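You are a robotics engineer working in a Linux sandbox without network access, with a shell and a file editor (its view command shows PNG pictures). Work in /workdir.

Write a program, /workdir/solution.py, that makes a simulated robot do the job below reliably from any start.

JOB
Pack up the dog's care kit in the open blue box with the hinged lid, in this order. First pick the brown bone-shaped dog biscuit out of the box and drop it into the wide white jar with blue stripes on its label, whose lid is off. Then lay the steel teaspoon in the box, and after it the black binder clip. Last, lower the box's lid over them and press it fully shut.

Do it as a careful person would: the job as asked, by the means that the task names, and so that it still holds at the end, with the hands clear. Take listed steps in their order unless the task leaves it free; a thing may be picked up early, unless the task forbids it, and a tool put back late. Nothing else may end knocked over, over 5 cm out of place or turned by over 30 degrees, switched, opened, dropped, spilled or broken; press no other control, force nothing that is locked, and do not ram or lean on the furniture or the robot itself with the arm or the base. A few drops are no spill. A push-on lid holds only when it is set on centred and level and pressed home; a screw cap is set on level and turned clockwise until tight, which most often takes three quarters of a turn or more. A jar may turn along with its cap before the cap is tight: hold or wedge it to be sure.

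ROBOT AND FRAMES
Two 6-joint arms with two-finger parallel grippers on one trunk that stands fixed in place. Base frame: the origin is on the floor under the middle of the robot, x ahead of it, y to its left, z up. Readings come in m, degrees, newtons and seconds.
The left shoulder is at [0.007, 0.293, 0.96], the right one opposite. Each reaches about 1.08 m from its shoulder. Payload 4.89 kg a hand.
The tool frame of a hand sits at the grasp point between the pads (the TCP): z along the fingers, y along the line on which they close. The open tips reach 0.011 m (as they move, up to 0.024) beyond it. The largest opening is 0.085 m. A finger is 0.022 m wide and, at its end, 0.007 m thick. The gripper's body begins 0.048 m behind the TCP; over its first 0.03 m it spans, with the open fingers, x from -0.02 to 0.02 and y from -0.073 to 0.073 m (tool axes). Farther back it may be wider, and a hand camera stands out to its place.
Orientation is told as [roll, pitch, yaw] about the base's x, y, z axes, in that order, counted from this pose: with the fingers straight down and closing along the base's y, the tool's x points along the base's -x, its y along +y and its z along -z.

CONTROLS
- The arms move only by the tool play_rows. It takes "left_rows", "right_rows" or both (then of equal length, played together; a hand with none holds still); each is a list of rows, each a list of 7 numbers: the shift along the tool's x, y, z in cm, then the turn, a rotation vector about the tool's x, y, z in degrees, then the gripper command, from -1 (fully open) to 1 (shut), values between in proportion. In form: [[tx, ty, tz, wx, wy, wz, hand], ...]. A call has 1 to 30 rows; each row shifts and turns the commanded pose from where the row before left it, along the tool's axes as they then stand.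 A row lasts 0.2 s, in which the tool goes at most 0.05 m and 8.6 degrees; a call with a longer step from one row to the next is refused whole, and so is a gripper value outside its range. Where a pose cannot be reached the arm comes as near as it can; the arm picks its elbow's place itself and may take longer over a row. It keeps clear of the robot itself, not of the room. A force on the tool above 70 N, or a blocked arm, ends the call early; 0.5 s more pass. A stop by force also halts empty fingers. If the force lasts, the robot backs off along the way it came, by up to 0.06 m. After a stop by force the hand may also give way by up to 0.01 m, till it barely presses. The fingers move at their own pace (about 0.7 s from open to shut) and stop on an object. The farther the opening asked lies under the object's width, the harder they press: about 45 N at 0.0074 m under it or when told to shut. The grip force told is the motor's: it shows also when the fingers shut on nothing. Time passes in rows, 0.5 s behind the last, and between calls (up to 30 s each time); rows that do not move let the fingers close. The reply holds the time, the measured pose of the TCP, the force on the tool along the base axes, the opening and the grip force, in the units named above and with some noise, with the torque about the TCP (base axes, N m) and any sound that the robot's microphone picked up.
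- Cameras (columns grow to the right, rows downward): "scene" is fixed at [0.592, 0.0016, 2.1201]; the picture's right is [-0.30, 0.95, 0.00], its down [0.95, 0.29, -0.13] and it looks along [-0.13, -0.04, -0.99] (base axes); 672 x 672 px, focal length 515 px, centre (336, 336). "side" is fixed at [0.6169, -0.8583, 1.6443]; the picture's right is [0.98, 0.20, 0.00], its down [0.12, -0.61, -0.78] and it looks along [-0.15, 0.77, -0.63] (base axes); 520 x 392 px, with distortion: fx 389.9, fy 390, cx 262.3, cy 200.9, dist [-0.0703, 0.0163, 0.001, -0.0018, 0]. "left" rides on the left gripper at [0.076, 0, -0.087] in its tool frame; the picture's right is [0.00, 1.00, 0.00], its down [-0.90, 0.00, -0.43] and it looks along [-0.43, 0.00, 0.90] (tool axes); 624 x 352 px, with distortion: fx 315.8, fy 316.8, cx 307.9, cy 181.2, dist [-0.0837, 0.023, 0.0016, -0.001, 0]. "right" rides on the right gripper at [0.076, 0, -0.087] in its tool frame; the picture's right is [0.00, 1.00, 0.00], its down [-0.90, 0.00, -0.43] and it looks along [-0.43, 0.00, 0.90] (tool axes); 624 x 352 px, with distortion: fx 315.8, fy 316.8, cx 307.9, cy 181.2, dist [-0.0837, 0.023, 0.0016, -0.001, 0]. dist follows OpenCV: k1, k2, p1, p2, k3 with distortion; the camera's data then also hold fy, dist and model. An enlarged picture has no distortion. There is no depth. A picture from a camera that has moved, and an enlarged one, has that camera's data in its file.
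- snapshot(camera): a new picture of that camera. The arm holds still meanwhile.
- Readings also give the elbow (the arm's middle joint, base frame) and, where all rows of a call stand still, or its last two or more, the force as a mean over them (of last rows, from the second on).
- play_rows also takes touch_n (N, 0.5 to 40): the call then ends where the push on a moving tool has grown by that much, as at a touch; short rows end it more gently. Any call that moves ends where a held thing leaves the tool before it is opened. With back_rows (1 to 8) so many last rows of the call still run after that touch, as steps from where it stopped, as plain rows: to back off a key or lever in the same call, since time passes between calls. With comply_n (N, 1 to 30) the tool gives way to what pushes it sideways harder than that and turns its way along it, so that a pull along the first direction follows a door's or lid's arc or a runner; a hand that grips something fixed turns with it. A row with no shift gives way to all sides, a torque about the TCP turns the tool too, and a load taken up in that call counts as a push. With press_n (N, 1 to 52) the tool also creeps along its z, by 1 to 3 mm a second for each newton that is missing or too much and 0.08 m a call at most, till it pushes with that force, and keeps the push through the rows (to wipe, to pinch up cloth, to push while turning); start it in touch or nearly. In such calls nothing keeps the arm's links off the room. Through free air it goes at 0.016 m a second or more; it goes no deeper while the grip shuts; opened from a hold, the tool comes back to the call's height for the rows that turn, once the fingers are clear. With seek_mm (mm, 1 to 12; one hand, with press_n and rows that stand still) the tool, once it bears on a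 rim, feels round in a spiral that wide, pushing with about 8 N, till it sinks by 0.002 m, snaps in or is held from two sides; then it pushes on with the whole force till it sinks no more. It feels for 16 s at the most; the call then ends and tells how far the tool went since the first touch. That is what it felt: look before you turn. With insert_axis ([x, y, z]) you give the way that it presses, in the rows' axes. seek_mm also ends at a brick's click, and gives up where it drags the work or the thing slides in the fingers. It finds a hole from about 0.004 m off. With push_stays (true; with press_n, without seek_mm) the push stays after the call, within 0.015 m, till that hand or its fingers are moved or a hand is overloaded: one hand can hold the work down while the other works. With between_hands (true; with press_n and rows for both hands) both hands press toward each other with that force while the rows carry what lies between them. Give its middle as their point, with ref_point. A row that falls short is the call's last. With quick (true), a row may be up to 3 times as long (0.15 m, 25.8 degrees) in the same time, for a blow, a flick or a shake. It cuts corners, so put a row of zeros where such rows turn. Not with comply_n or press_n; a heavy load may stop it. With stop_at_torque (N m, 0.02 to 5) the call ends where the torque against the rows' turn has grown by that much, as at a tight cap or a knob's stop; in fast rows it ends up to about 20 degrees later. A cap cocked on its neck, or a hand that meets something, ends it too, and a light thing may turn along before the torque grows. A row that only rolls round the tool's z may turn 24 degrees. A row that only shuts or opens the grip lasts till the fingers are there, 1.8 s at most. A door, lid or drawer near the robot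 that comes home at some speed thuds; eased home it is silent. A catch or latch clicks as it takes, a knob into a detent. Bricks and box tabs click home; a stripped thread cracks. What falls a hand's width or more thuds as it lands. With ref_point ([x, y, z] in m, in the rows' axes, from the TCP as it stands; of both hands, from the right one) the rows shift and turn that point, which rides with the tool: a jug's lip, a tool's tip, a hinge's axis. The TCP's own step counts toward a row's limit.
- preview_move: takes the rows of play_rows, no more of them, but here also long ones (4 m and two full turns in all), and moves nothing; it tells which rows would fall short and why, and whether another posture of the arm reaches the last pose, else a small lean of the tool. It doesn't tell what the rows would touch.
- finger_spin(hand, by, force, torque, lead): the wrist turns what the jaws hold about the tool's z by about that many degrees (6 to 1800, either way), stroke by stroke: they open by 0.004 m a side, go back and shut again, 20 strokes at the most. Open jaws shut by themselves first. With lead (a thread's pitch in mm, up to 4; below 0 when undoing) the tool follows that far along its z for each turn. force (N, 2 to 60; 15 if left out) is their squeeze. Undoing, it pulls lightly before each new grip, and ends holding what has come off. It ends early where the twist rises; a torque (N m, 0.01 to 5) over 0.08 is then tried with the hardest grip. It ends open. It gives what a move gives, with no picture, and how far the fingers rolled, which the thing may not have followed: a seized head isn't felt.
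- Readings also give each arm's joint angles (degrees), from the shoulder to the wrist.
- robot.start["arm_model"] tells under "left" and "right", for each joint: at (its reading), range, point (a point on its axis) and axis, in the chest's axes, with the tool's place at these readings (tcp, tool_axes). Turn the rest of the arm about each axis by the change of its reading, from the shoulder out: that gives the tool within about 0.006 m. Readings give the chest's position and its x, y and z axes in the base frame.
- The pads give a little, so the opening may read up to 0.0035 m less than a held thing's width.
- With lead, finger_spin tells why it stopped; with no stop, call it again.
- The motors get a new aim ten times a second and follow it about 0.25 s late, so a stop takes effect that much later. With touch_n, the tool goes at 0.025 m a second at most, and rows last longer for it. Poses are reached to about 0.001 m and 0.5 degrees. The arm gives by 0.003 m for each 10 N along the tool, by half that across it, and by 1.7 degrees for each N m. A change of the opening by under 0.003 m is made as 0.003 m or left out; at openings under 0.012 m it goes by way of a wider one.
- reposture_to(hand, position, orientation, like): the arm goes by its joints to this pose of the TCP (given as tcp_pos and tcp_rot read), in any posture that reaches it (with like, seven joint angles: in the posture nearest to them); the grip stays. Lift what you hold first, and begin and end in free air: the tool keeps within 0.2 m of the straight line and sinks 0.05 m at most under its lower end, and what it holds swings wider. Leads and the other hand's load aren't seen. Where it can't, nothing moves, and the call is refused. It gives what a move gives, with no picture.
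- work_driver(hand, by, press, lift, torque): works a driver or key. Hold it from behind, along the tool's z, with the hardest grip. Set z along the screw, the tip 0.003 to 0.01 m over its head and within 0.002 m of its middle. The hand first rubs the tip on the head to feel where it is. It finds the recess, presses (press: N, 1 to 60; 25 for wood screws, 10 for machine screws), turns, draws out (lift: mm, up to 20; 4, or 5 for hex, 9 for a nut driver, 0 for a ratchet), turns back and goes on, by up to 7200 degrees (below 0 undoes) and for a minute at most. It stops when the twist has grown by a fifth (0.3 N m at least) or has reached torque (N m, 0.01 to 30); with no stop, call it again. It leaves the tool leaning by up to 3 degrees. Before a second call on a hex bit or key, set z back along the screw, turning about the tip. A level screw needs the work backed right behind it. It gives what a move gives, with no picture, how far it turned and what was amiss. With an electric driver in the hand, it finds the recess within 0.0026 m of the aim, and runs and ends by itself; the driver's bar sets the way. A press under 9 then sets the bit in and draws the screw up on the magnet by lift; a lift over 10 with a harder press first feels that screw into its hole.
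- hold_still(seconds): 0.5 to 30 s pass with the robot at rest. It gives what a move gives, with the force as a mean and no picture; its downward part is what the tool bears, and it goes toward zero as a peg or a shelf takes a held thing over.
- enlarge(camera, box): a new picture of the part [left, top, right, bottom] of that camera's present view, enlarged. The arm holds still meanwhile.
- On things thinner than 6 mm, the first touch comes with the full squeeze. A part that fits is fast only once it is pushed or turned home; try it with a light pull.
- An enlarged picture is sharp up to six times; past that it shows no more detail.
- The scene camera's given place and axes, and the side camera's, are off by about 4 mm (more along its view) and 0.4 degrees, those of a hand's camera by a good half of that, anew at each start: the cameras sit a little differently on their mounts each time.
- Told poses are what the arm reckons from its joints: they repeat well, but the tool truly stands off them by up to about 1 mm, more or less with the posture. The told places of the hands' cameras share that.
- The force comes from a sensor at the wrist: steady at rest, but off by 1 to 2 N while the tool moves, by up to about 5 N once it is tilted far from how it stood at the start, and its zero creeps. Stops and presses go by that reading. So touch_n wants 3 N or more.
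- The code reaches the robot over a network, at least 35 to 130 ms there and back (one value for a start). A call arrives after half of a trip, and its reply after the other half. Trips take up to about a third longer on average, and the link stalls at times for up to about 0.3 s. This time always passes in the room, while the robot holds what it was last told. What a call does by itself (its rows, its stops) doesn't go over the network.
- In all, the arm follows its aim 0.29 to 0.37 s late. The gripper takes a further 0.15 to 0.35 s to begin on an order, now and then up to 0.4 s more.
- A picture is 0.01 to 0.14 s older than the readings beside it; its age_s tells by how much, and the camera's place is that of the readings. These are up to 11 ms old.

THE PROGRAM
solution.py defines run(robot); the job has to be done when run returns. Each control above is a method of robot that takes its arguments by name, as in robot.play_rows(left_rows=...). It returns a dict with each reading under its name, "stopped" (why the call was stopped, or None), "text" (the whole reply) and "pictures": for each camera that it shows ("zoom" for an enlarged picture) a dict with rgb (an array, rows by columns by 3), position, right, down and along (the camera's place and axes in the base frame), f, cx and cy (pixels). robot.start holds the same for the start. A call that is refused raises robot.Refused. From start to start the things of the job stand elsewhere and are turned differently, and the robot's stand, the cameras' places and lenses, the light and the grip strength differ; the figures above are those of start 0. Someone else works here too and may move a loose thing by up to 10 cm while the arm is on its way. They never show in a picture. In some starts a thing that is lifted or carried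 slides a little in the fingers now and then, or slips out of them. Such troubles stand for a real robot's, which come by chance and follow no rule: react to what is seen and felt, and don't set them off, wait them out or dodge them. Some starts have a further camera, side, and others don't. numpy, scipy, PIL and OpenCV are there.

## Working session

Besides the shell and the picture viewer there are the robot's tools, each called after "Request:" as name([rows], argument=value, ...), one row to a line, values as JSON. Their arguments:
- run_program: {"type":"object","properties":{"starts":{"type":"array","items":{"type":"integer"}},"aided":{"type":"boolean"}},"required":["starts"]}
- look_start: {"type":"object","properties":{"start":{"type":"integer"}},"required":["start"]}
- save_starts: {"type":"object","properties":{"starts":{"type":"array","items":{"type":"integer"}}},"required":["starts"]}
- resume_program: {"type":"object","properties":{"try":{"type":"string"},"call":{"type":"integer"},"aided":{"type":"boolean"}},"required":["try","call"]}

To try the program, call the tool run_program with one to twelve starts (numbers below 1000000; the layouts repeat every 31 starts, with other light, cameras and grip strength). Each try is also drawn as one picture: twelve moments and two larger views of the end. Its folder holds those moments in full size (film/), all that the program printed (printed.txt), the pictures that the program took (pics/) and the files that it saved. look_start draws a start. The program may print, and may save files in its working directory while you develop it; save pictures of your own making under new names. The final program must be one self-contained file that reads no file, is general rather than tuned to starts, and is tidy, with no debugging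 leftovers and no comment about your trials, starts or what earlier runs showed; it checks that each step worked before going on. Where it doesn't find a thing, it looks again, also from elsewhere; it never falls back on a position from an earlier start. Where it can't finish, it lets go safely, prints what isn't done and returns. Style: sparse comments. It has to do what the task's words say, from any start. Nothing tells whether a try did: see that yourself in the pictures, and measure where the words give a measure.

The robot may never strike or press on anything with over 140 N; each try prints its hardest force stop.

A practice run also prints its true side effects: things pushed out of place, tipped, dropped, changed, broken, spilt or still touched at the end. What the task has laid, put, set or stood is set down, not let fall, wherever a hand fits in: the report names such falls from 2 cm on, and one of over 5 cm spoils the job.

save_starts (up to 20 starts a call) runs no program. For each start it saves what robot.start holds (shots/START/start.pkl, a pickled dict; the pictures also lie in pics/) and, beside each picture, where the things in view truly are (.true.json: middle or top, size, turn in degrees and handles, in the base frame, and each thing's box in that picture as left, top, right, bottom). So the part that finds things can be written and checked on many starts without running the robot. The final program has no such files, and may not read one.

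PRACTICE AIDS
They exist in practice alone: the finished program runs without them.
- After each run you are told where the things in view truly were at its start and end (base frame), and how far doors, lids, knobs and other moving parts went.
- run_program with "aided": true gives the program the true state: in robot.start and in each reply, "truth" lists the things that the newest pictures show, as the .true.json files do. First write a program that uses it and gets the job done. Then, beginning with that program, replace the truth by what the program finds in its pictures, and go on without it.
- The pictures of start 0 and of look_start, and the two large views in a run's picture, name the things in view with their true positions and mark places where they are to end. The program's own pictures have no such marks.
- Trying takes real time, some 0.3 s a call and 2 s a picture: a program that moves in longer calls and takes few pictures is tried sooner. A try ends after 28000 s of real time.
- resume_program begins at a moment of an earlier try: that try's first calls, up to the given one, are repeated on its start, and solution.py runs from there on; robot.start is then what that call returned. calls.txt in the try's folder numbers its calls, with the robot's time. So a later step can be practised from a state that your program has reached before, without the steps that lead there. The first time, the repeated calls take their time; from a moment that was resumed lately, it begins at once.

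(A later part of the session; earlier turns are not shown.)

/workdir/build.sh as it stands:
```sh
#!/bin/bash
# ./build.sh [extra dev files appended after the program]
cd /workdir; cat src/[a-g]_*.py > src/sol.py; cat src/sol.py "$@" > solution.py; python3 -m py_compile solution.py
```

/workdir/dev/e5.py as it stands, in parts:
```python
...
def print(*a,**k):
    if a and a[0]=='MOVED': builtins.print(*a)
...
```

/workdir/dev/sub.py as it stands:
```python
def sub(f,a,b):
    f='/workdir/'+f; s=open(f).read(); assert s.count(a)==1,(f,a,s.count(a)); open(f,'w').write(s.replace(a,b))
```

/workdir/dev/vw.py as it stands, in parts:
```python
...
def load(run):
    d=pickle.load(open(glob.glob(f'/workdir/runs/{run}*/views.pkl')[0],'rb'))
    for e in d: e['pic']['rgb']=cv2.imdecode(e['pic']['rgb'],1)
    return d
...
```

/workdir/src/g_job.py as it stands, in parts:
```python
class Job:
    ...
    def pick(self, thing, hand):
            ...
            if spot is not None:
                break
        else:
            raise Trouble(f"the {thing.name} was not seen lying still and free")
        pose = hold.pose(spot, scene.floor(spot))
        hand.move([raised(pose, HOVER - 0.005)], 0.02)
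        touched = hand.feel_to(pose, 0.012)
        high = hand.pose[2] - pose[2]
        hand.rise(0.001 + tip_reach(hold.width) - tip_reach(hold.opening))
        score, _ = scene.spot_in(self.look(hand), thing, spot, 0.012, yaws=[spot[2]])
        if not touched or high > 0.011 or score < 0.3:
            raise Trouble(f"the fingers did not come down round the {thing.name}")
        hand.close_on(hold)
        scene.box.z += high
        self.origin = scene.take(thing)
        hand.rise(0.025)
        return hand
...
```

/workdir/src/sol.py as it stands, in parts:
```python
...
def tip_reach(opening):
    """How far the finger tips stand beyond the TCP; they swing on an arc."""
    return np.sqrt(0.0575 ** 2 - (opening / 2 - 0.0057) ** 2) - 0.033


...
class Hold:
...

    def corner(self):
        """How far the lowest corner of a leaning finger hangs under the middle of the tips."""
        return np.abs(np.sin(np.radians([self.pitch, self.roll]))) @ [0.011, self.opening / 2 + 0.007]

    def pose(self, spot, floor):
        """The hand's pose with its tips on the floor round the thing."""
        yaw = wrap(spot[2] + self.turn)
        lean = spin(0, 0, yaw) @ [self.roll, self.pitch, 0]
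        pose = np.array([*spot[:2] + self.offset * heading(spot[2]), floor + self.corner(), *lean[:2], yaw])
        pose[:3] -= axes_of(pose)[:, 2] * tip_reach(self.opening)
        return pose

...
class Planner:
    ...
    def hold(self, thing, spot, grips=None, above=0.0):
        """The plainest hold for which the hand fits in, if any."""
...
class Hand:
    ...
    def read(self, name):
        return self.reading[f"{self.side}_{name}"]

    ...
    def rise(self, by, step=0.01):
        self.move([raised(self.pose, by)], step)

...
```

View /workdir/runs/039_start119/film.png

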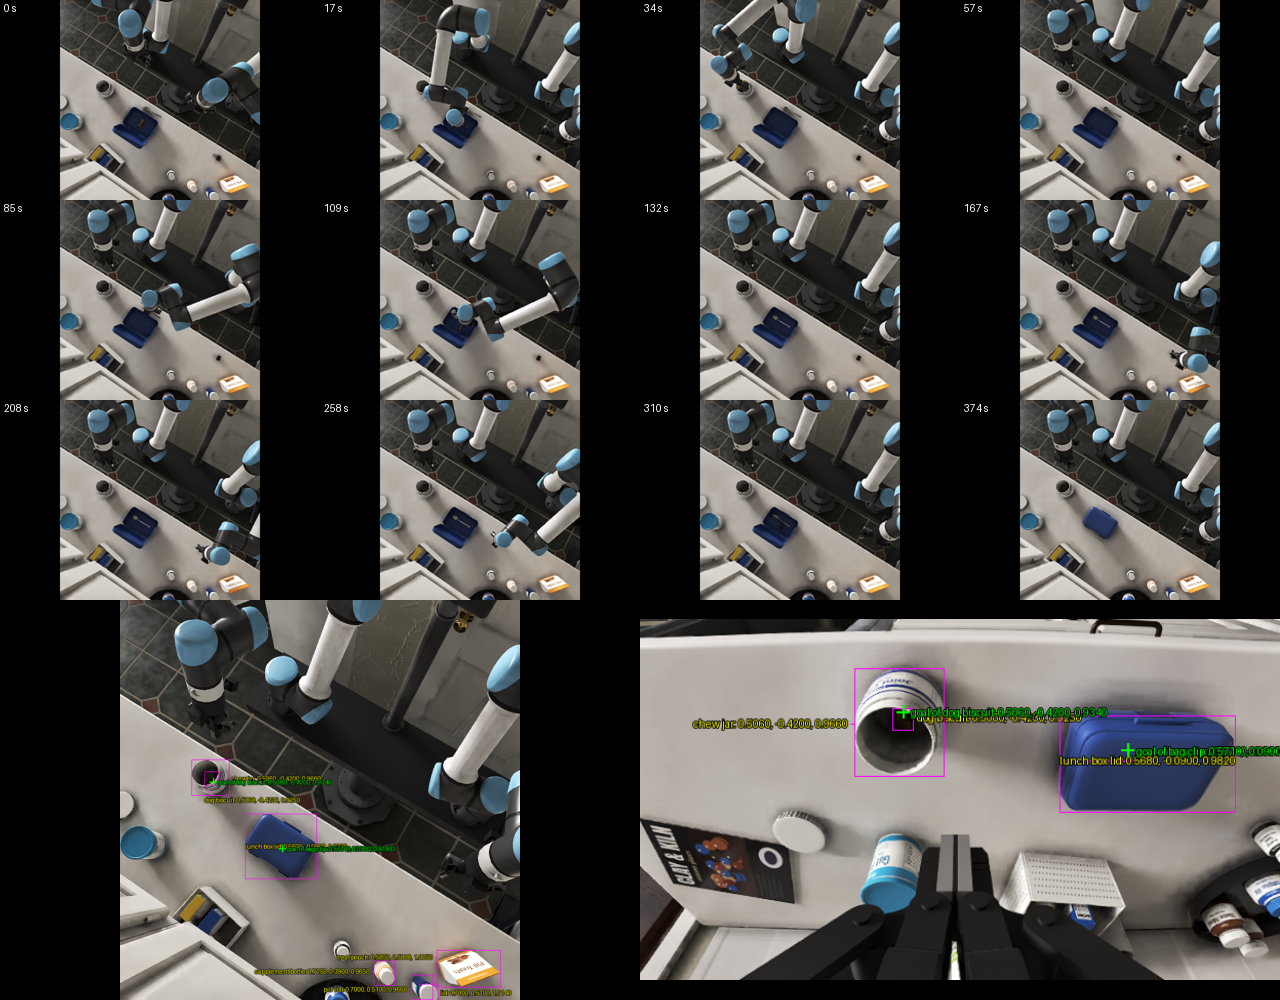

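```bash
cd /workdir/runs && ls 039_start119/pics | grep png | tr '\n' ' '; echo; ls 039_start115/pics | grep png | tr '\n' ' '
```

```text
000_left.png 000_right.png 000_scene.png 000_side.png 002_left.png 004_right.png 005_right.png 007_scene.png 011_right.png 014_right.png 021_right.png 029_right.png 039_right.png 040_left.png 041_scene.png 046_left.png 050_left.png 057_left.png 064_left.png 068_left.png 075_left.png 081_left.png 082_right.png 093_left.png 094_right.png 097_left.png 098_scene.png 100_left.png 104_left.png 110_left.png 119_left.png 127_left.png 128_left.png 132_left.png 137_left.png 147_left.png 155_left.png 157_left.png 160_left.png 166_left.png 175_left.png 183_left.png 184_left.png 187_left.png 193_left.png 199_left.png 200_right.png 209_left.png 210_right.png 213_left.png 214_right.png 216_right.png 217_left.png 220_right.png 221_left.png 230_right.png 231_left.png 
000_left.png 000_right.png 000_scene.png 000_side.png 002_left.png 004_right.png 005_right.png 007_scene.png 011_right.png 014_right.png 021_right.png 024_right.png 028_right.png 039_right.png 040_left.png 043_right.png 046_right.png 053_right.png 064_right.png 074_right.png 075_left.png 076_scene.png 080_left.png 084_left.png 088_left.png 094_left.png 100_left.png 101_right.png 111_left.png 112_right.png 114_left.png 115_scene.png 117_left.png 121_left.png 127_left.png 134_left.png 135_right.png 144_left.png 145_right.png 148_left.png 149_right.png 152_right.png 153_left.png 156_right.png 157_left.png 167_right.png 168_left.png 
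```

```bash
cd /workdir/runs && python3 -c "
from PIL import Image, ImageDraw
names=[('119','050_left'),('119','057_left'),('119','064_left'),('119','119_left'),('119','147_left'),('119','209_left'),('115','014_right'),('115','021_right'),('115','024_right')]
W,H=468,264
m=Image.new('RGB',(W*3,H*3))
for i,(s,n) in enumerate(names):
    im=Image.open(f'039_start{s}/pics/{n}.png').convert('RGB').resize((W,H)); ImageDraw.Draw(im).text((4,4),s+' '+n,fill=(255,255,0)); m.paste(im,((i%3)*W,(i//3)*H))
m.save('/tmp/m.png')"
```

```text
(no output)
```

View /tmp/m.png

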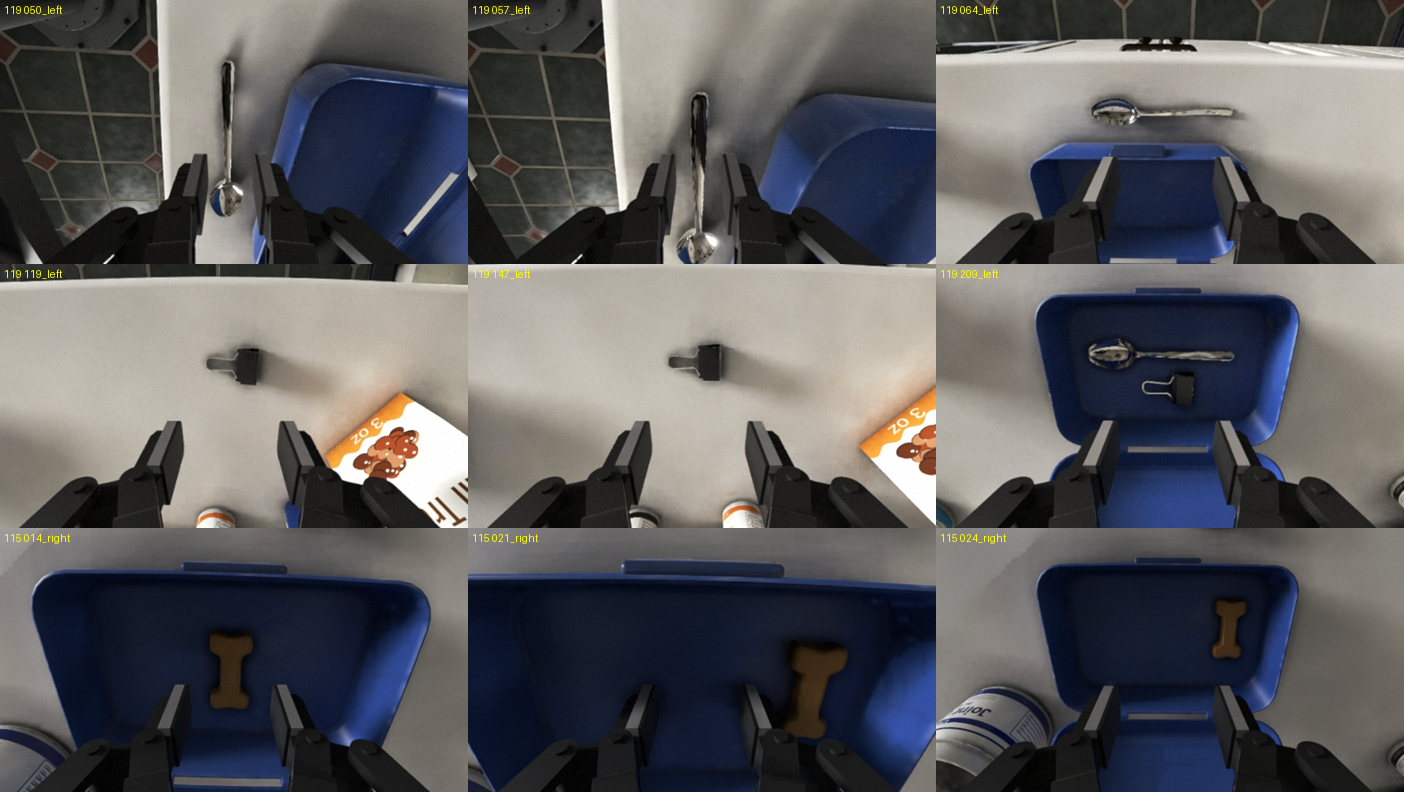

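```bash
cd /workdir && cp solution.py dev/solution_039.py && ./build.sh dev/debug.py && echo built
```

```text
built
```

Request:
run_program(starts=[119], aided=true)

```text
start 119: the program ran to its end; ended at 237 s after 125 calls; force stops 0; side effects: none; picture: runs/040_start119/film.png
truly, at the start (base frame, m): dog biscuit middle [0.57, -0.09, 0.925], turned 0.0 degrees; chew jar middle [0.506, -0.42, 0.966], turned -61.0 degrees; teaspoon middle [0.468, -0.065, 0.922], turned -85.0 degrees; lunch box top [0.57, -0.09, 0.919], turned -90.0 degrees; bag clip middle [0.491, 0.446, 0.923], turned -177.0 degrees; lunch box lid middle [0.682, -0.09, 1.025], turned to 105.0 degrees (shut 0.0, open 105.0)
truly, at the end (base frame, m): dog biscuit middle [0.508, -0.422, 0.925], turned 1.0 degrees; chew jar middle [0.506, -0.42, 0.966], turned -61.0 degrees; teaspoon middle [0.541, -0.089, 0.926], turned 88.0 degrees; lunch box top [0.57, -0.09, 0.919], turned -90.0 degrees; bag clip middle [0.581, -0.091, 0.927], turned 89.0 degrees; lunch box lid middle [0.568, -0.09, 0.982], turned to -0.0 degrees (shut 0.0, open 105.0); treat pouch middle [0.585, 0.58, 1.005], turned -40.0 degrees; lid middle [0.7, 0.51, 1.014], turned 60.0 degrees; supplement bottle middle [0.725, 0.39, 0.965], turned -10.0 degrees; pill vial middle [0.7, 0.51, 0.966], turned 60.0 degrees
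truly, parts that move: lunch box lid turns from 0 (shut) to 105 (open) degrees: 105 at the start, -0 to 105 on the way, -0 at the end; pill drawer slides from 0 (shut) to 410 (open) mm: 0 at the start, 0 to 0 on the way, 0 at the end; battery drawer slides from 0 (shut) to 410 (open) mm: 0 at the start, 0 to 0 on the way, 0 at the end
Done: the biscuit is in the jar, the spoon and the clip are in the box, and its lid is shut.
```

```bash
cd /workdir/runs && grep -n "" 040_start119/log.txt | cut -c1-200 | sed -n '/search spoon/,/pick spoon/p'; sed -n 36,72p 039_start119/calls.txt | tr '\n' ';'; echo; for p in 050 057 068 075; do python3 -c "
import json;d=json.load(open('039_start119/pics/${p}_left.json'));print('$p',[round(x,4) for x in d['position']],[round(x,3) for x in d['right']],[round(x,3) for x in d['along']])"; done; for r in 0*_start57 0*_start88 0*_start26; do [ -f $r/log.txt ] && { echo $r; grep "hold >\|RAISED\|pick spoon" $r/log.txt | cut -c1-130 | head -6; }; done
```

```text
64:44 search spoon L () > [.4640 -.0560 98] [11s]
65:44 vantage > [.4640 -.0560 1.0546 0 0 0] pen 0.00
66:44 route > ([.4200 -.3500 1.2700 0 -15 0]) pen 0.00
67:57 move > False R [.4208 -.3495 1.2697 -0 -15 -0] op .0524 .1000 Fz -.5000
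68:58 grip .0520 > None L [.4200 .3503 1.2699 0 -15 -0] op .0524 0 Fz .6000
69:58 route > ([.4640 -.0560 1.0546 0 0 0]) pen 0.00
70:62 move > False L [.4639 -.0558 1.0546 0 0 0] op .0524 .1000 Fz .1000
71:62 LOOK 11 left
72:62 spot_in v11 spoon [.4640 -.0560 98] .1200 > (.7391,[.4660 -.0640 -84]) [2s]
73:62 hold > Hold(off -0.036 t0 op 0.025 p0 r7) pen 0.05
74:66 grip .0250 > None L [.4640 -.0558 1.0547 0 0 0] op .0252 0 Fz .1000
75:66 route > ([.4593 -.0285 .9859 1 -7 -84]) pen 0.00
76:69 move > False L [.4593 -.0290 .9858 1 -7 -84] op .0252 .1000 Fz .2000
77:69 LOOK 12 left
78:69 spot_in v12 spoon [.4660 -.0640 -84] .0200 > (.6815,[.4680 -.0620 -84])
79:71 move > False L [.4610 -.0267 .9810 1 -7 -84] op .0252 .1000 Fz .7000
80:72 move > False L [.4612 -.0267 .9613 1 -7 -84] op .0252 .1000 Fz .7000
81:77 move > True L [.4618 -.0261 .9407 1 -7 -84] op .0252 0 Fz 1.1000
82:78 move > False L [.4616 -.0261 .9416 1 -7 -84] op .0252 .1000 Fz .5000
83:78 LOOK 13 left
84:78 spot_in v13 spoon [.4680 -.0620 -84] .0120 > (.4592,[.4670 -.0480 -82])
85:80 grip 0 > None L [.4616 -.0261 .9418 1 -7 -84] op .0076 26 Fz .7000
86:82 move > False L [.4619 -.0263 .9674 1 -7 -84] op .0076 26 Fz 0
87:82 pick spoon L > L Box(0.5692 -0.0913 0.9144 -0.8 102.6) [14s]
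36 61.2 s play_rows;37 61.2 s snapshot;38 65.0 s play_rows;39 68.0 s play_rows;40 68.0 s snapshot;41 69.3 s play_rows;42 70.8 s play_rows;43 75.5 s play_rows;44 76.3 s play_rows;45 76.4 s snapshot;46 78.3 s play_rows;47 79.5 s play_rows;48 81.2 s play_rows;49 85.0 s play_rows;50 86.4 s play_rows;51 86.5 s snapshot;52 90.6 s play_rows;53 93.7 s play_rows;54 93.8 s snapshot;55 95.1 s play_rows;56 96.7 s play_rows;57 101.2 s play_rows;58 102.0 s play_rows;59 102.1 s snapshot;60 103.7 s play_rows;61 105.0 s play_rows;62 106.3 s play_rows;63 108.9 s play_rows;64 109.0 s snapshot;65 109.2 s snapshot;66 110.5 s play_rows;67 112.3 s play_rows;68 116.6 s play_rows;69 117.5 s play_rows;70 119.1 s play_rows;71 121.0 s play_rows;72 124.1 s play_rows;
050 [0.4403, 0.0466, 1.0622] [0.986, 0.112, 0.124] [0.165, -0.538, -0.826]
057 [0.4432, 0.0488, 1.0178] [0.986, 0.114, 0.124] [0.166, -0.538, -0.826]
068 [0.4549, -0.1071, 1.0722] [-0.993, 0.003, -0.118] [0.108, 0.427, -0.898]
075 [0.458, -0.0999, 1.0288] [-0.992, 0.022, -0.123] [0.121, 0.419, -0.9]
019_start57
12 hold > Hold(off 0.000 t180 op 0.045 p0 r0) pen 0.00
25 pick RAISED the fingers did not come down round the biscuit
28 hold > None pen -1.00
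50 hold > Hold(off 0.000 t180 op 0.045 p0 r0) pen 0.00
104 hold > None pen -1.00
104 drag RAISED there is no room for the hand at the spoon
020_start57
12 hold > Hold(off 0.000 t180 op 0.045 p0 r0) pen 0.00
16 hold > Hold(off 0.000 t180 op 0.045 p-8 r0) pen 0.02
19 hold > None pen -1.00
40 hold > None pen -1.00
58 hold > None pen -1.00
76 hold > None pen -1.00
021_start57
29 hold > None pen -1.00
53 hold > Hold(off 0.000 t180 op 0.045 p0 r0) pen 0.00
104 hold > Hold(off -0.022 t0 op 0.025 p0 r14) pen 0.02
126 pick RAISED the fingers closed beside the spoon
131 hold > Hold(off -0.036 t0 op 0.019 p0 r14) pen 0.06
150 grip RAISED stopped in row 1 (left hand): the held thing left the tool; the comman
023_start57
197 hold > None pen -1.00
197 drag RAISED there is no room for the hand at the spoon
197 pick RAISED there is no room for the hand at the spoon
200 hold > None pen -1.00
200 drag RAISED there is no room for the hand at the spoon
200 pick RAISED there is no room for the hand at the spoon
024_start57
116 hold > Hold(off -0.022 t0 op 0.025 p0 r7) pen 0.09
136 pick spoon L > L Box(0.5676 -0.0836 0.9141 -0.2 103.2) [13s]
177 hold > Hold(off 0.000 t180 op 0.049 p0 r0) pen 0.00
025_start57
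194 hold > None pen -1.00
226 hold > None pen -1.00
258 hold > None pen -1.00
289 hold > None pen -1.00
318 pick RAISED the spoon was not seen lying still and free
321 hold > None pen -1.00
032_start57
13 hold > Hold(off 0.000 t180 op 0.045 p0 r0) pen 0.00
37 drop_in_jar RAISED the biscuit slipped out of the fingers
52 hold > Hold(off 0.000 t180 op 0.045 p-16 r0) pen 0.06
102 hold > Hold(off -0.036 t0 op 0.025 p0 r7) pen 0.08
122 pick RAISED the fingers closed beside the spoon
127 hold > None pen -1.00
031_start88
11 hold > Hold(off 0.000 t180 op 0.045 p0 r0) pen 0.00
18 hold > None pen -1.00
45 hold > Hold(off 0.000 t180 op 0.045 p0 r0) pen 0.00
95 hold > Hold(off -0.008 t0 op 0.024 p-8 r7) pen 0.07
115 pick spoon L > L Box(0.5777 -0.0890 0.9146 -1.1 102.3) [13s]
149 hold > Hold(off 0.000 t180 op 0.049 p0 r0) pen 0.00
```

```bash
cd /workdir/runs && python3 - <<'EOF'
import json,numpy as np
for p in ('057','075'):
    d=json.load(open(f'039_start119/pics/{p}_left.json'))
    a,dn,r=(np.array(d[k]) for k in('along','down','right'))
    x=-0.43*a-0.903*dn; z=0.903*a-0.43*dn
    tcp=np.array(d['position'])-0.076*x+0.087*z
    print(p,'tcp',tcp.round(4),'z',z.round(3),'tips',(tcp+0.0245*z).round(4))
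EOF
for r in 032_start57 021_start57; do echo $r; grep -B14 -m1 "closed beside" $r/log.txt | cut -c1-170; done
```

```text
057 tcp [ 0.4625 -0.0371  0.943 ] z [ 0.139 -0.127 -0.982] tips [ 0.4659 -0.0402  0.9189]
075 tcp [ 0.4704 -0.025   0.9417] z [ 0.123 -0.012 -0.993] tips [ 0.4734 -0.0253  0.9174]
032_start57
102 hold > Hold(off -0.036 t0 op 0.025 p0 r7) pen 0.08
106 grip .0250 > None L [.4709 -.0555 1.0553 0 -0 0] op .0253 0 Fz -.1000
106 route > ([.4614 -.0197 .9862 1 -7 -82]) pen 0.02
109 move > False L [.4615 -.0190 .9856 1 -7 -83] op .0253 .1000 Fz .2000
109 LOOK 17 left
109 spot_in v17 spoon [.4690 -.0550 -82] .0200 > (.6177,[.4690 -.0550 -82])
110 move > False L [.4618 -.0200 .9815 1 -7 -82] op .0253 0 Fz .8000
112 move > False L [.4609 -.0196 .9611 1 -7 -83] op .0253 0 Fz 0
116 move > True L [.4614 -.0195 .9405 1 -7 -83] op .0253 0 Fz 1
117 move > False L [.4617 -.0195 .9413 1 -7 -83] op .0253 .1000 Fz 0
117 LOOK 18 left
117 spot_in v18 spoon [.4690 -.0550 -82] .0120 > (.4287,[.4660 -.0400 -82])
119 grip 0 > None L [.4613 -.0197 .9431 1 -7 -83] op 0 27 Fz 3.5
122 grip .0250 > None L [.4613 -.0195 .9421 1 -7 -83] op .0248 0 Fz .1000
122 pick RAISED the fingers closed beside the spoon
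021_start57
104 hold > Hold(off -0.022 t0 op 0.025 p0 r14) pen 0.02
109 grip .0250 > None L [.4596 -.0624 1.0549 0 -0 0] op .0253 .1000 Fz .3000
109 route > ([.4603 -.0339 .9882 2 -14 -82]) pen 0.00
112 move > False L [.4595 -.0339 .9879 2 -14 -83] op .0253 .2000 Fz .1000
112 LOOK 14 left
112 spot_in v14 spoon [.4690 -.0550 -82] .0200 > (.5838,[.4690 -.0550 -81])
114 move > False L [.4604 -.0349 .9840 2 -14 -81] op .0253 0 Fz .5000
115 move > False L [.4593 -.0336 .9631 2 -14 -81] op .0253 .1000 Fz .4000
120 move > True L [.4590 -.0337 .9424 2 -14 -81] op .0253 .1000 Fz 1
121 move > False L [.4591 -.0336 .9443 2 -14 -81] op .0253 .2000 Fz -.1000
121 LOOK 15 left
121 spot_in v15 spoon [.4690 -.0550 -81] .0120 > (.5487,[.4670 -.0490 -81])
123 grip 0 > None L [.4597 -.0332 .9449 2 -14 -81] op 0 27 Fz 2.4
126 grip .0250 > None L [.4596 -.0334 .9440 2 -14 -81] op .0248 .1000 Fz 0
126 pick RAISED the fingers closed beside the spoon
```

```bash
cd /workdir/dev && grep -l "def corner" ../src/[a-g]*.py && python3 - <<'EOF'
from sub import sub
import glob
f=[x for x in glob.glob('/workdir/src/[a-g]_*.py') if 'def corner' in open(x).read()][0].replace('/workdir/','')
sub(f,'''    def pose(self, spot, floor):
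        """The hand's pose with its tips on the floor round the thing."""
''','''    def dip(self):
        """How far that corner sinks as the fingers close on the thing."""
        shut = replace(self, opening=self.width)
        return tip_reach(shut.opening) + shut.corner() - tip_reach(self.opening) - self.corner()

    def pose(self, spot, floor):
        """The hand's pose with its tips on the floor round the thing."""
''')
sub('src/g_job.py','hand.rise(0.001 + tip_reach(hold.width) - tip_reach(hold.opening))','hand.rise(0.001 + hold.dip())')
EOF
cd /workdir && ./build.sh dev/debug.py && echo built
```

```text
../src/e_scene.py
built
```

Request:
run_program(starts=[150,181,212,243], aided=true)

```text
start 150: the program ran to its end; ended at 359 s after 191 calls; force stops 0; side effects: none; picture: runs/041_start150/film.png
truly, at the start (base frame, m): dog biscuit middle [0.57, -0.09, 0.925], turned 0.0 degrees; chew jar middle [0.506, -0.42, 0.966], turned -61.0 degrees; teaspoon middle [0.468, -0.065, 0.922], turned -85.0 degrees; lunch box top [0.57, -0.09, 0.919], turned -90.0 degrees; bag clip middle [0.491, 0.446, 0.923], turned -177.0 degrees; lunch box lid middle [0.682, -0.09, 1.025], turned to 105.0 degrees (shut 0.0, open 105.0); lunch box middle [0.57, -0.09, 0.936], turned -90.0 degrees
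truly, at the end (base frame, m): dog biscuit middle [0.503, -0.425, 0.925], turned 2.0 degrees; chew jar middle [0.506, -0.42, 0.966], turned -61.0 degrees; teaspoon middle [0.543, -0.086, 0.926], turned 87.0 degrees; lunch box top [0.571, -0.09, 0.919], turned -90.0 degrees; bag clip middle [0.58, -0.09, 0.927], turned 90.0 degrees; lunch box lid middle [0.568, -0.09, 0.982], turned to -0.0 degrees (shut 0.0, open 105.0); treat pouch middle [0.585, 0.58, 1.005], turned -40.0 degrees; lid middle [0.7, 0.51, 1.014], turned 60.0 degrees; supplement bottle middle [0.725, 0.39, 0.965], turned -10.0 degrees; pill vial middle [0.7, 0.51, 0.966], turned 60.0 degrees
truly, parts that move: lunch box lid turns from 0 (shut) to 105 (open) degrees: 105 at the start, -0 to 105 on the way, -0 at the end; pill drawer slides from 0 (shut) to 410 (open) mm: 0 at the start, 0 to 0 on the way, 0 at the end; battery drawer slides from 0 (shut) to 410 (open) mm: 0 at the start, 0 to 0 on the way, 0 at the end; turntable tray turns from 0 (shut) to 360 (open) degrees: 0 at the start, 0 to 0 on the way, 0 at the end
Trouble: the spoon slipped out of the fingers.
Trouble: the clip slipped out of the fingers.
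Done: the biscuit is in the jar, the spoon and the clip are in the box, and its lid is shut.

start 181: the program ran to its end; ended at 234 s after 125 calls; force stops 0; side effects: none; picture: runs/041_start181/film.png
truly, at the start (base frame, m): dog biscuit middle [0.57, -0.09, 0.925], turned 0.0 degrees; chew jar middle [0.506, -0.42, 0.966], turned -61.0 degrees; teaspoon middle [0.468, -0.065, 0.922], turned -85.0 degrees; lunch box top [0.57, -0.09, 0.919], turned -90.0 degrees; bag clip middle [0.491, 0.446, 0.923], turned -177.0 degrees; lunch box lid middle [0.682, -0.09, 1.025], turned to 105.0 degrees (shut 0.0, open 105.0); lunch box middle [0.57, -0.09, 0.936], turned -90.0 degrees; supplement bottle middle [0.74, 0.25, 0.957], turned -20.0 degrees; supplement bottle middle [0.725, 0.39, 0.965], turned -10.0 degrees
truly, at the end (base frame, m): dog biscuit middle [0.508, -0.424, 0.925], turned -3.0 degrees; chew jar middle [0.506, -0.42, 0.966], turned -61.0 degrees; teaspoon middle [0.542, -0.09, 0.926], turned 89.0 degrees; lunch box top [0.57, -0.09, 0.919], turned -90.0 degrees; bag clip middle [0.585, -0.091, 0.927], turned 90.0 degrees; lunch box lid middle [0.568, -0.09, 0.982], turned to -0.0 degrees (shut 0.0, open 105.0); treat pouch middle [0.585, 0.58, 1.005], turned -40.0 degrees; lid middle [0.7, 0.51, 1.014], turned 60.0 degrees; supplement bottle middle [0.725, 0.39, 0.965], turned -10.0 degrees; pill vial middle [0.7, 0.51, 0.966], turned 60.0 degrees
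truly, parts that move: lunch box lid turns from 0 (shut) to 105 (open) degrees: 105 at the start, -0 to 105 on the way, -0 at the end; pill drawer slides from 0 (shut) to 410 (open) mm: 0 at the start, 0 to 0 on the way, 0 at the end; battery drawer slides from 0 (shut) to 410 (open) mm: 0 at the start, 0 to 0 on the way, 0 at the end
Done: the biscuit is in the jar, the spoon and the clip are in the box, and its lid is shut.

start 212: the program ran to its end; ended at 243 s after 126 calls; force stops 0; side effects: none; picture: runs/041_start212/film.png
truly, at the start (base frame, m): dog biscuit middle [0.57, -0.09, 0.925], turned 0.0 degrees; chew jar middle [0.506, -0.42, 0.966], turned -61.0 degrees; teaspoon middle [0.468, -0.065, 0.922], turned -85.0 degrees; lunch box top [0.57, -0.09, 0.919], turned -90.0 degrees; bag clip middle [0.491, 0.446, 0.923], turned -177.0 degrees; lunch box lid middle [0.682, -0.09, 1.025], turned to 105.0 degrees (shut 0.0, open 105.0); lunch box middle [0.57, -0.09, 0.936], turned -90.0 degrees
truly, at the end (base frame, m): dog biscuit middle [0.504, -0.421, 0.925], turned -1.0 degrees; chew jar middle [0.506, -0.42, 0.966], turned -61.0 degrees; teaspoon middle [0.559, -0.089, 0.926], turned -92.0 degrees; lunch box top [0.572, -0.09, 0.919], turned -90.0 degrees; bag clip middle [0.6, -0.069, 0.927], turned -90.0 degrees; lunch box lid middle [0.569, -0.09, 0.982], turned to -0.0 degrees (shut 0.0, open 105.0); treat pouch middle [0.585, 0.58, 1.005], turned -40.0 degrees; lid middle [0.7, 0.51, 1.014], turned 60.0 degrees; supplement bottle middle [0.725, 0.39, 0.965], turned -10.0 degrees; pill vial middle [0.7, 0.51, 0.966], turned 60.0 degrees
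truly, parts that move: lunch box lid turns from 0 (shut) to 105 (open) degrees: 105 at the start, -0 to 105 on the way, -0 at the end; pill drawer slides from 0 (shut) to 410 (open) mm: 0 at the start, 0 to 0 on the way, 0 at the end; battery drawer slides from 0 (shut) to 410 (open) mm: 0 at the start, 0 to 0 on the way, 0 at the end
Done: the biscuit is in the jar, the spoon and the clip are in the box, and its lid is shut.

start 243: the program ran to its end; ended at 371 s after 211 calls; force stops 0; side effects: none; picture: runs/041_start243/film.png
truly, at the start (base frame, m): dog biscuit middle [0.57, -0.09, 0.925], turned 0.0 degrees; chew jar middle [0.506, -0.42, 0.966], turned -61.0 degrees; teaspoon middle [0.468, -0.065, 0.922], turned -85.0 degrees; lunch box top [0.57, -0.09, 0.919], turned -90.0 degrees; bag clip middle [0.491, 0.446, 0.923], turned -177.0 degrees; lunch box lid middle [0.682, -0.09, 1.025], turned to 105.0 degrees (shut 0.0, open 105.0); lunch box middle [0.57, -0.09, 0.936], turned -90.0 degrees; supplement bottle middle [0.74, 0.25, 0.957], turned -20.0 degrees
truly, at the end (base frame, m): dog biscuit middle [0.504, -0.421, 0.925], turned 1.0 degrees; chew jar middle [0.506, -0.42, 0.966], turned -61.0 degrees; teaspoon middle [0.549, -0.089, 0.926], turned 70.0 degrees; lunch box top [0.57, -0.09, 0.919], turned -90.0 degrees; bag clip middle [0.583, -0.13, 0.927], turned 90.0 degrees; lunch box lid middle [0.568, -0.09, 0.982], turned to -0.0 degrees (shut 0.0, open 105.0); treat pouch middle [0.585, 0.58, 1.005], turned -40.0 degrees; lid middle [0.7, 0.51, 1.014], turned 60.0 degrees; supplement bottle middle [0.725, 0.39, 0.965], turned -10.0 degrees; pill vial middle [0.7, 0.51, 0.966], turned 60.0 degrees
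truly, parts that move: lunch box lid turns from 0 (shut) to 105 (open) degrees: 105 at the start, -0 to 105 on the way, -0 at the end; pill drawer slides from 0 (shut) to 410 (open) mm: 0 at the start, 0 to 0 on the way, 0 at the end; battery drawer slides from 0 (shut) to 410 (open) mm: 0 at the start, 0 to 0 on the way, 0 at the end; turntable tray turns from 0 (shut) to 360 (open) degrees: 0 at the start, 0 to 0 on the way, 0 at the end
Trouble: the spoon slipped out of the fingers.
Trouble: the clip slipped out of the fingers.
Trouble: the clip slipped out of the fingers.
Done: the biscuit is in the jar, the spoon and the clip are in the box, and its lid is shut.
```

```bash
cd /workdir/runs && for r in 041_start*; do echo $r; grep "hold > Hold(off -0\|RAISED\|grip 0 >" $r/log.txt | grep -v "^[0-9]* \(lay_in\|move\)" | cut -c1-120 | head -4; grep -c click $r/log.txt; done; cd /workdir && ./build.sh && grep -c "_LOG\|_DROP" solution.py; awk 'length>120' solution.py | wc -l; diff dev/solution_039.py solution.py
```

```text
041_start150
25 grip 0 > None R [.5702 -.0917 1.0589 -0 0 -0] op 0 24 Fz .4000
108 hold > Hold(off -0.036 t0 op 0.025 p0 r7) pen 0.07
126 grip 0 > None L [.4598 -.0305 .9419 1 -7 -82] op .0084 30 Fz .3000
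138 hold > Hold(off -0.022 t180 op 0.025 p0 r-7) pen 0.06
1
041_start181
58 hold > Hold(off -0.022 t0 op 0.025 p0 r7) pen 0.05
76 grip 0 > None L [.4651 -.0426 .9406 0 -7 -84] op .0081 24 Fz .8000
132 grip 0 > None L [.4882 .4603 .9393 0 -0 93] op .0319 25 Fz .3000
206 grip 0 > None R [.5701 -.0898 1.0581 -0 0 -0] op 0 19 Fz .4000
1
041_start212
62 hold > Hold(off -0.022 t0 op 0.025 p-8 r7) pen 0.04
80 grip 0 > None L [.4636 -.0394 .9418 -7 -8 -83] op .0079 36 Fz -.2000
135 grip 0 > None L [.4895 .4644 .9393 0 0 -84] op .0319 36 Fz 1
209 grip 0 > None R [.5715 -.0895 1.0588 -0 -0 0] op 0 30 Fz .2000
1
041_start243
23 grip 0 > None R [.5713 -.0892 1.0563 0 0 -0] op 0 31 Fz .2000
93 hold > Hold(off -0.036 t0 op 0.025 p0 r7) pen 0.06
110 grip 0 > None L [.4615 -.0305 .9406 1 -7 -84] op .0081 41 Fz .3000
113 pick RAISED the spoon slipped out of the fingers
1
0
0
562a563,567
>     def dip(self):
>         """How far that corner sinks as the fingers close on the thing."""
>         shut = replace(self, opening=self.width)
>         return tip_reach(shut.opening) + shut.corner() - tip_reach(self.opening) - self.corner()
> 
1091c1096
<         hand.rise(0.001 + tip_reach(hold.width) - tip_reach(hold.opening))
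---
>         hand.rise(0.001 + hold.dip())
```

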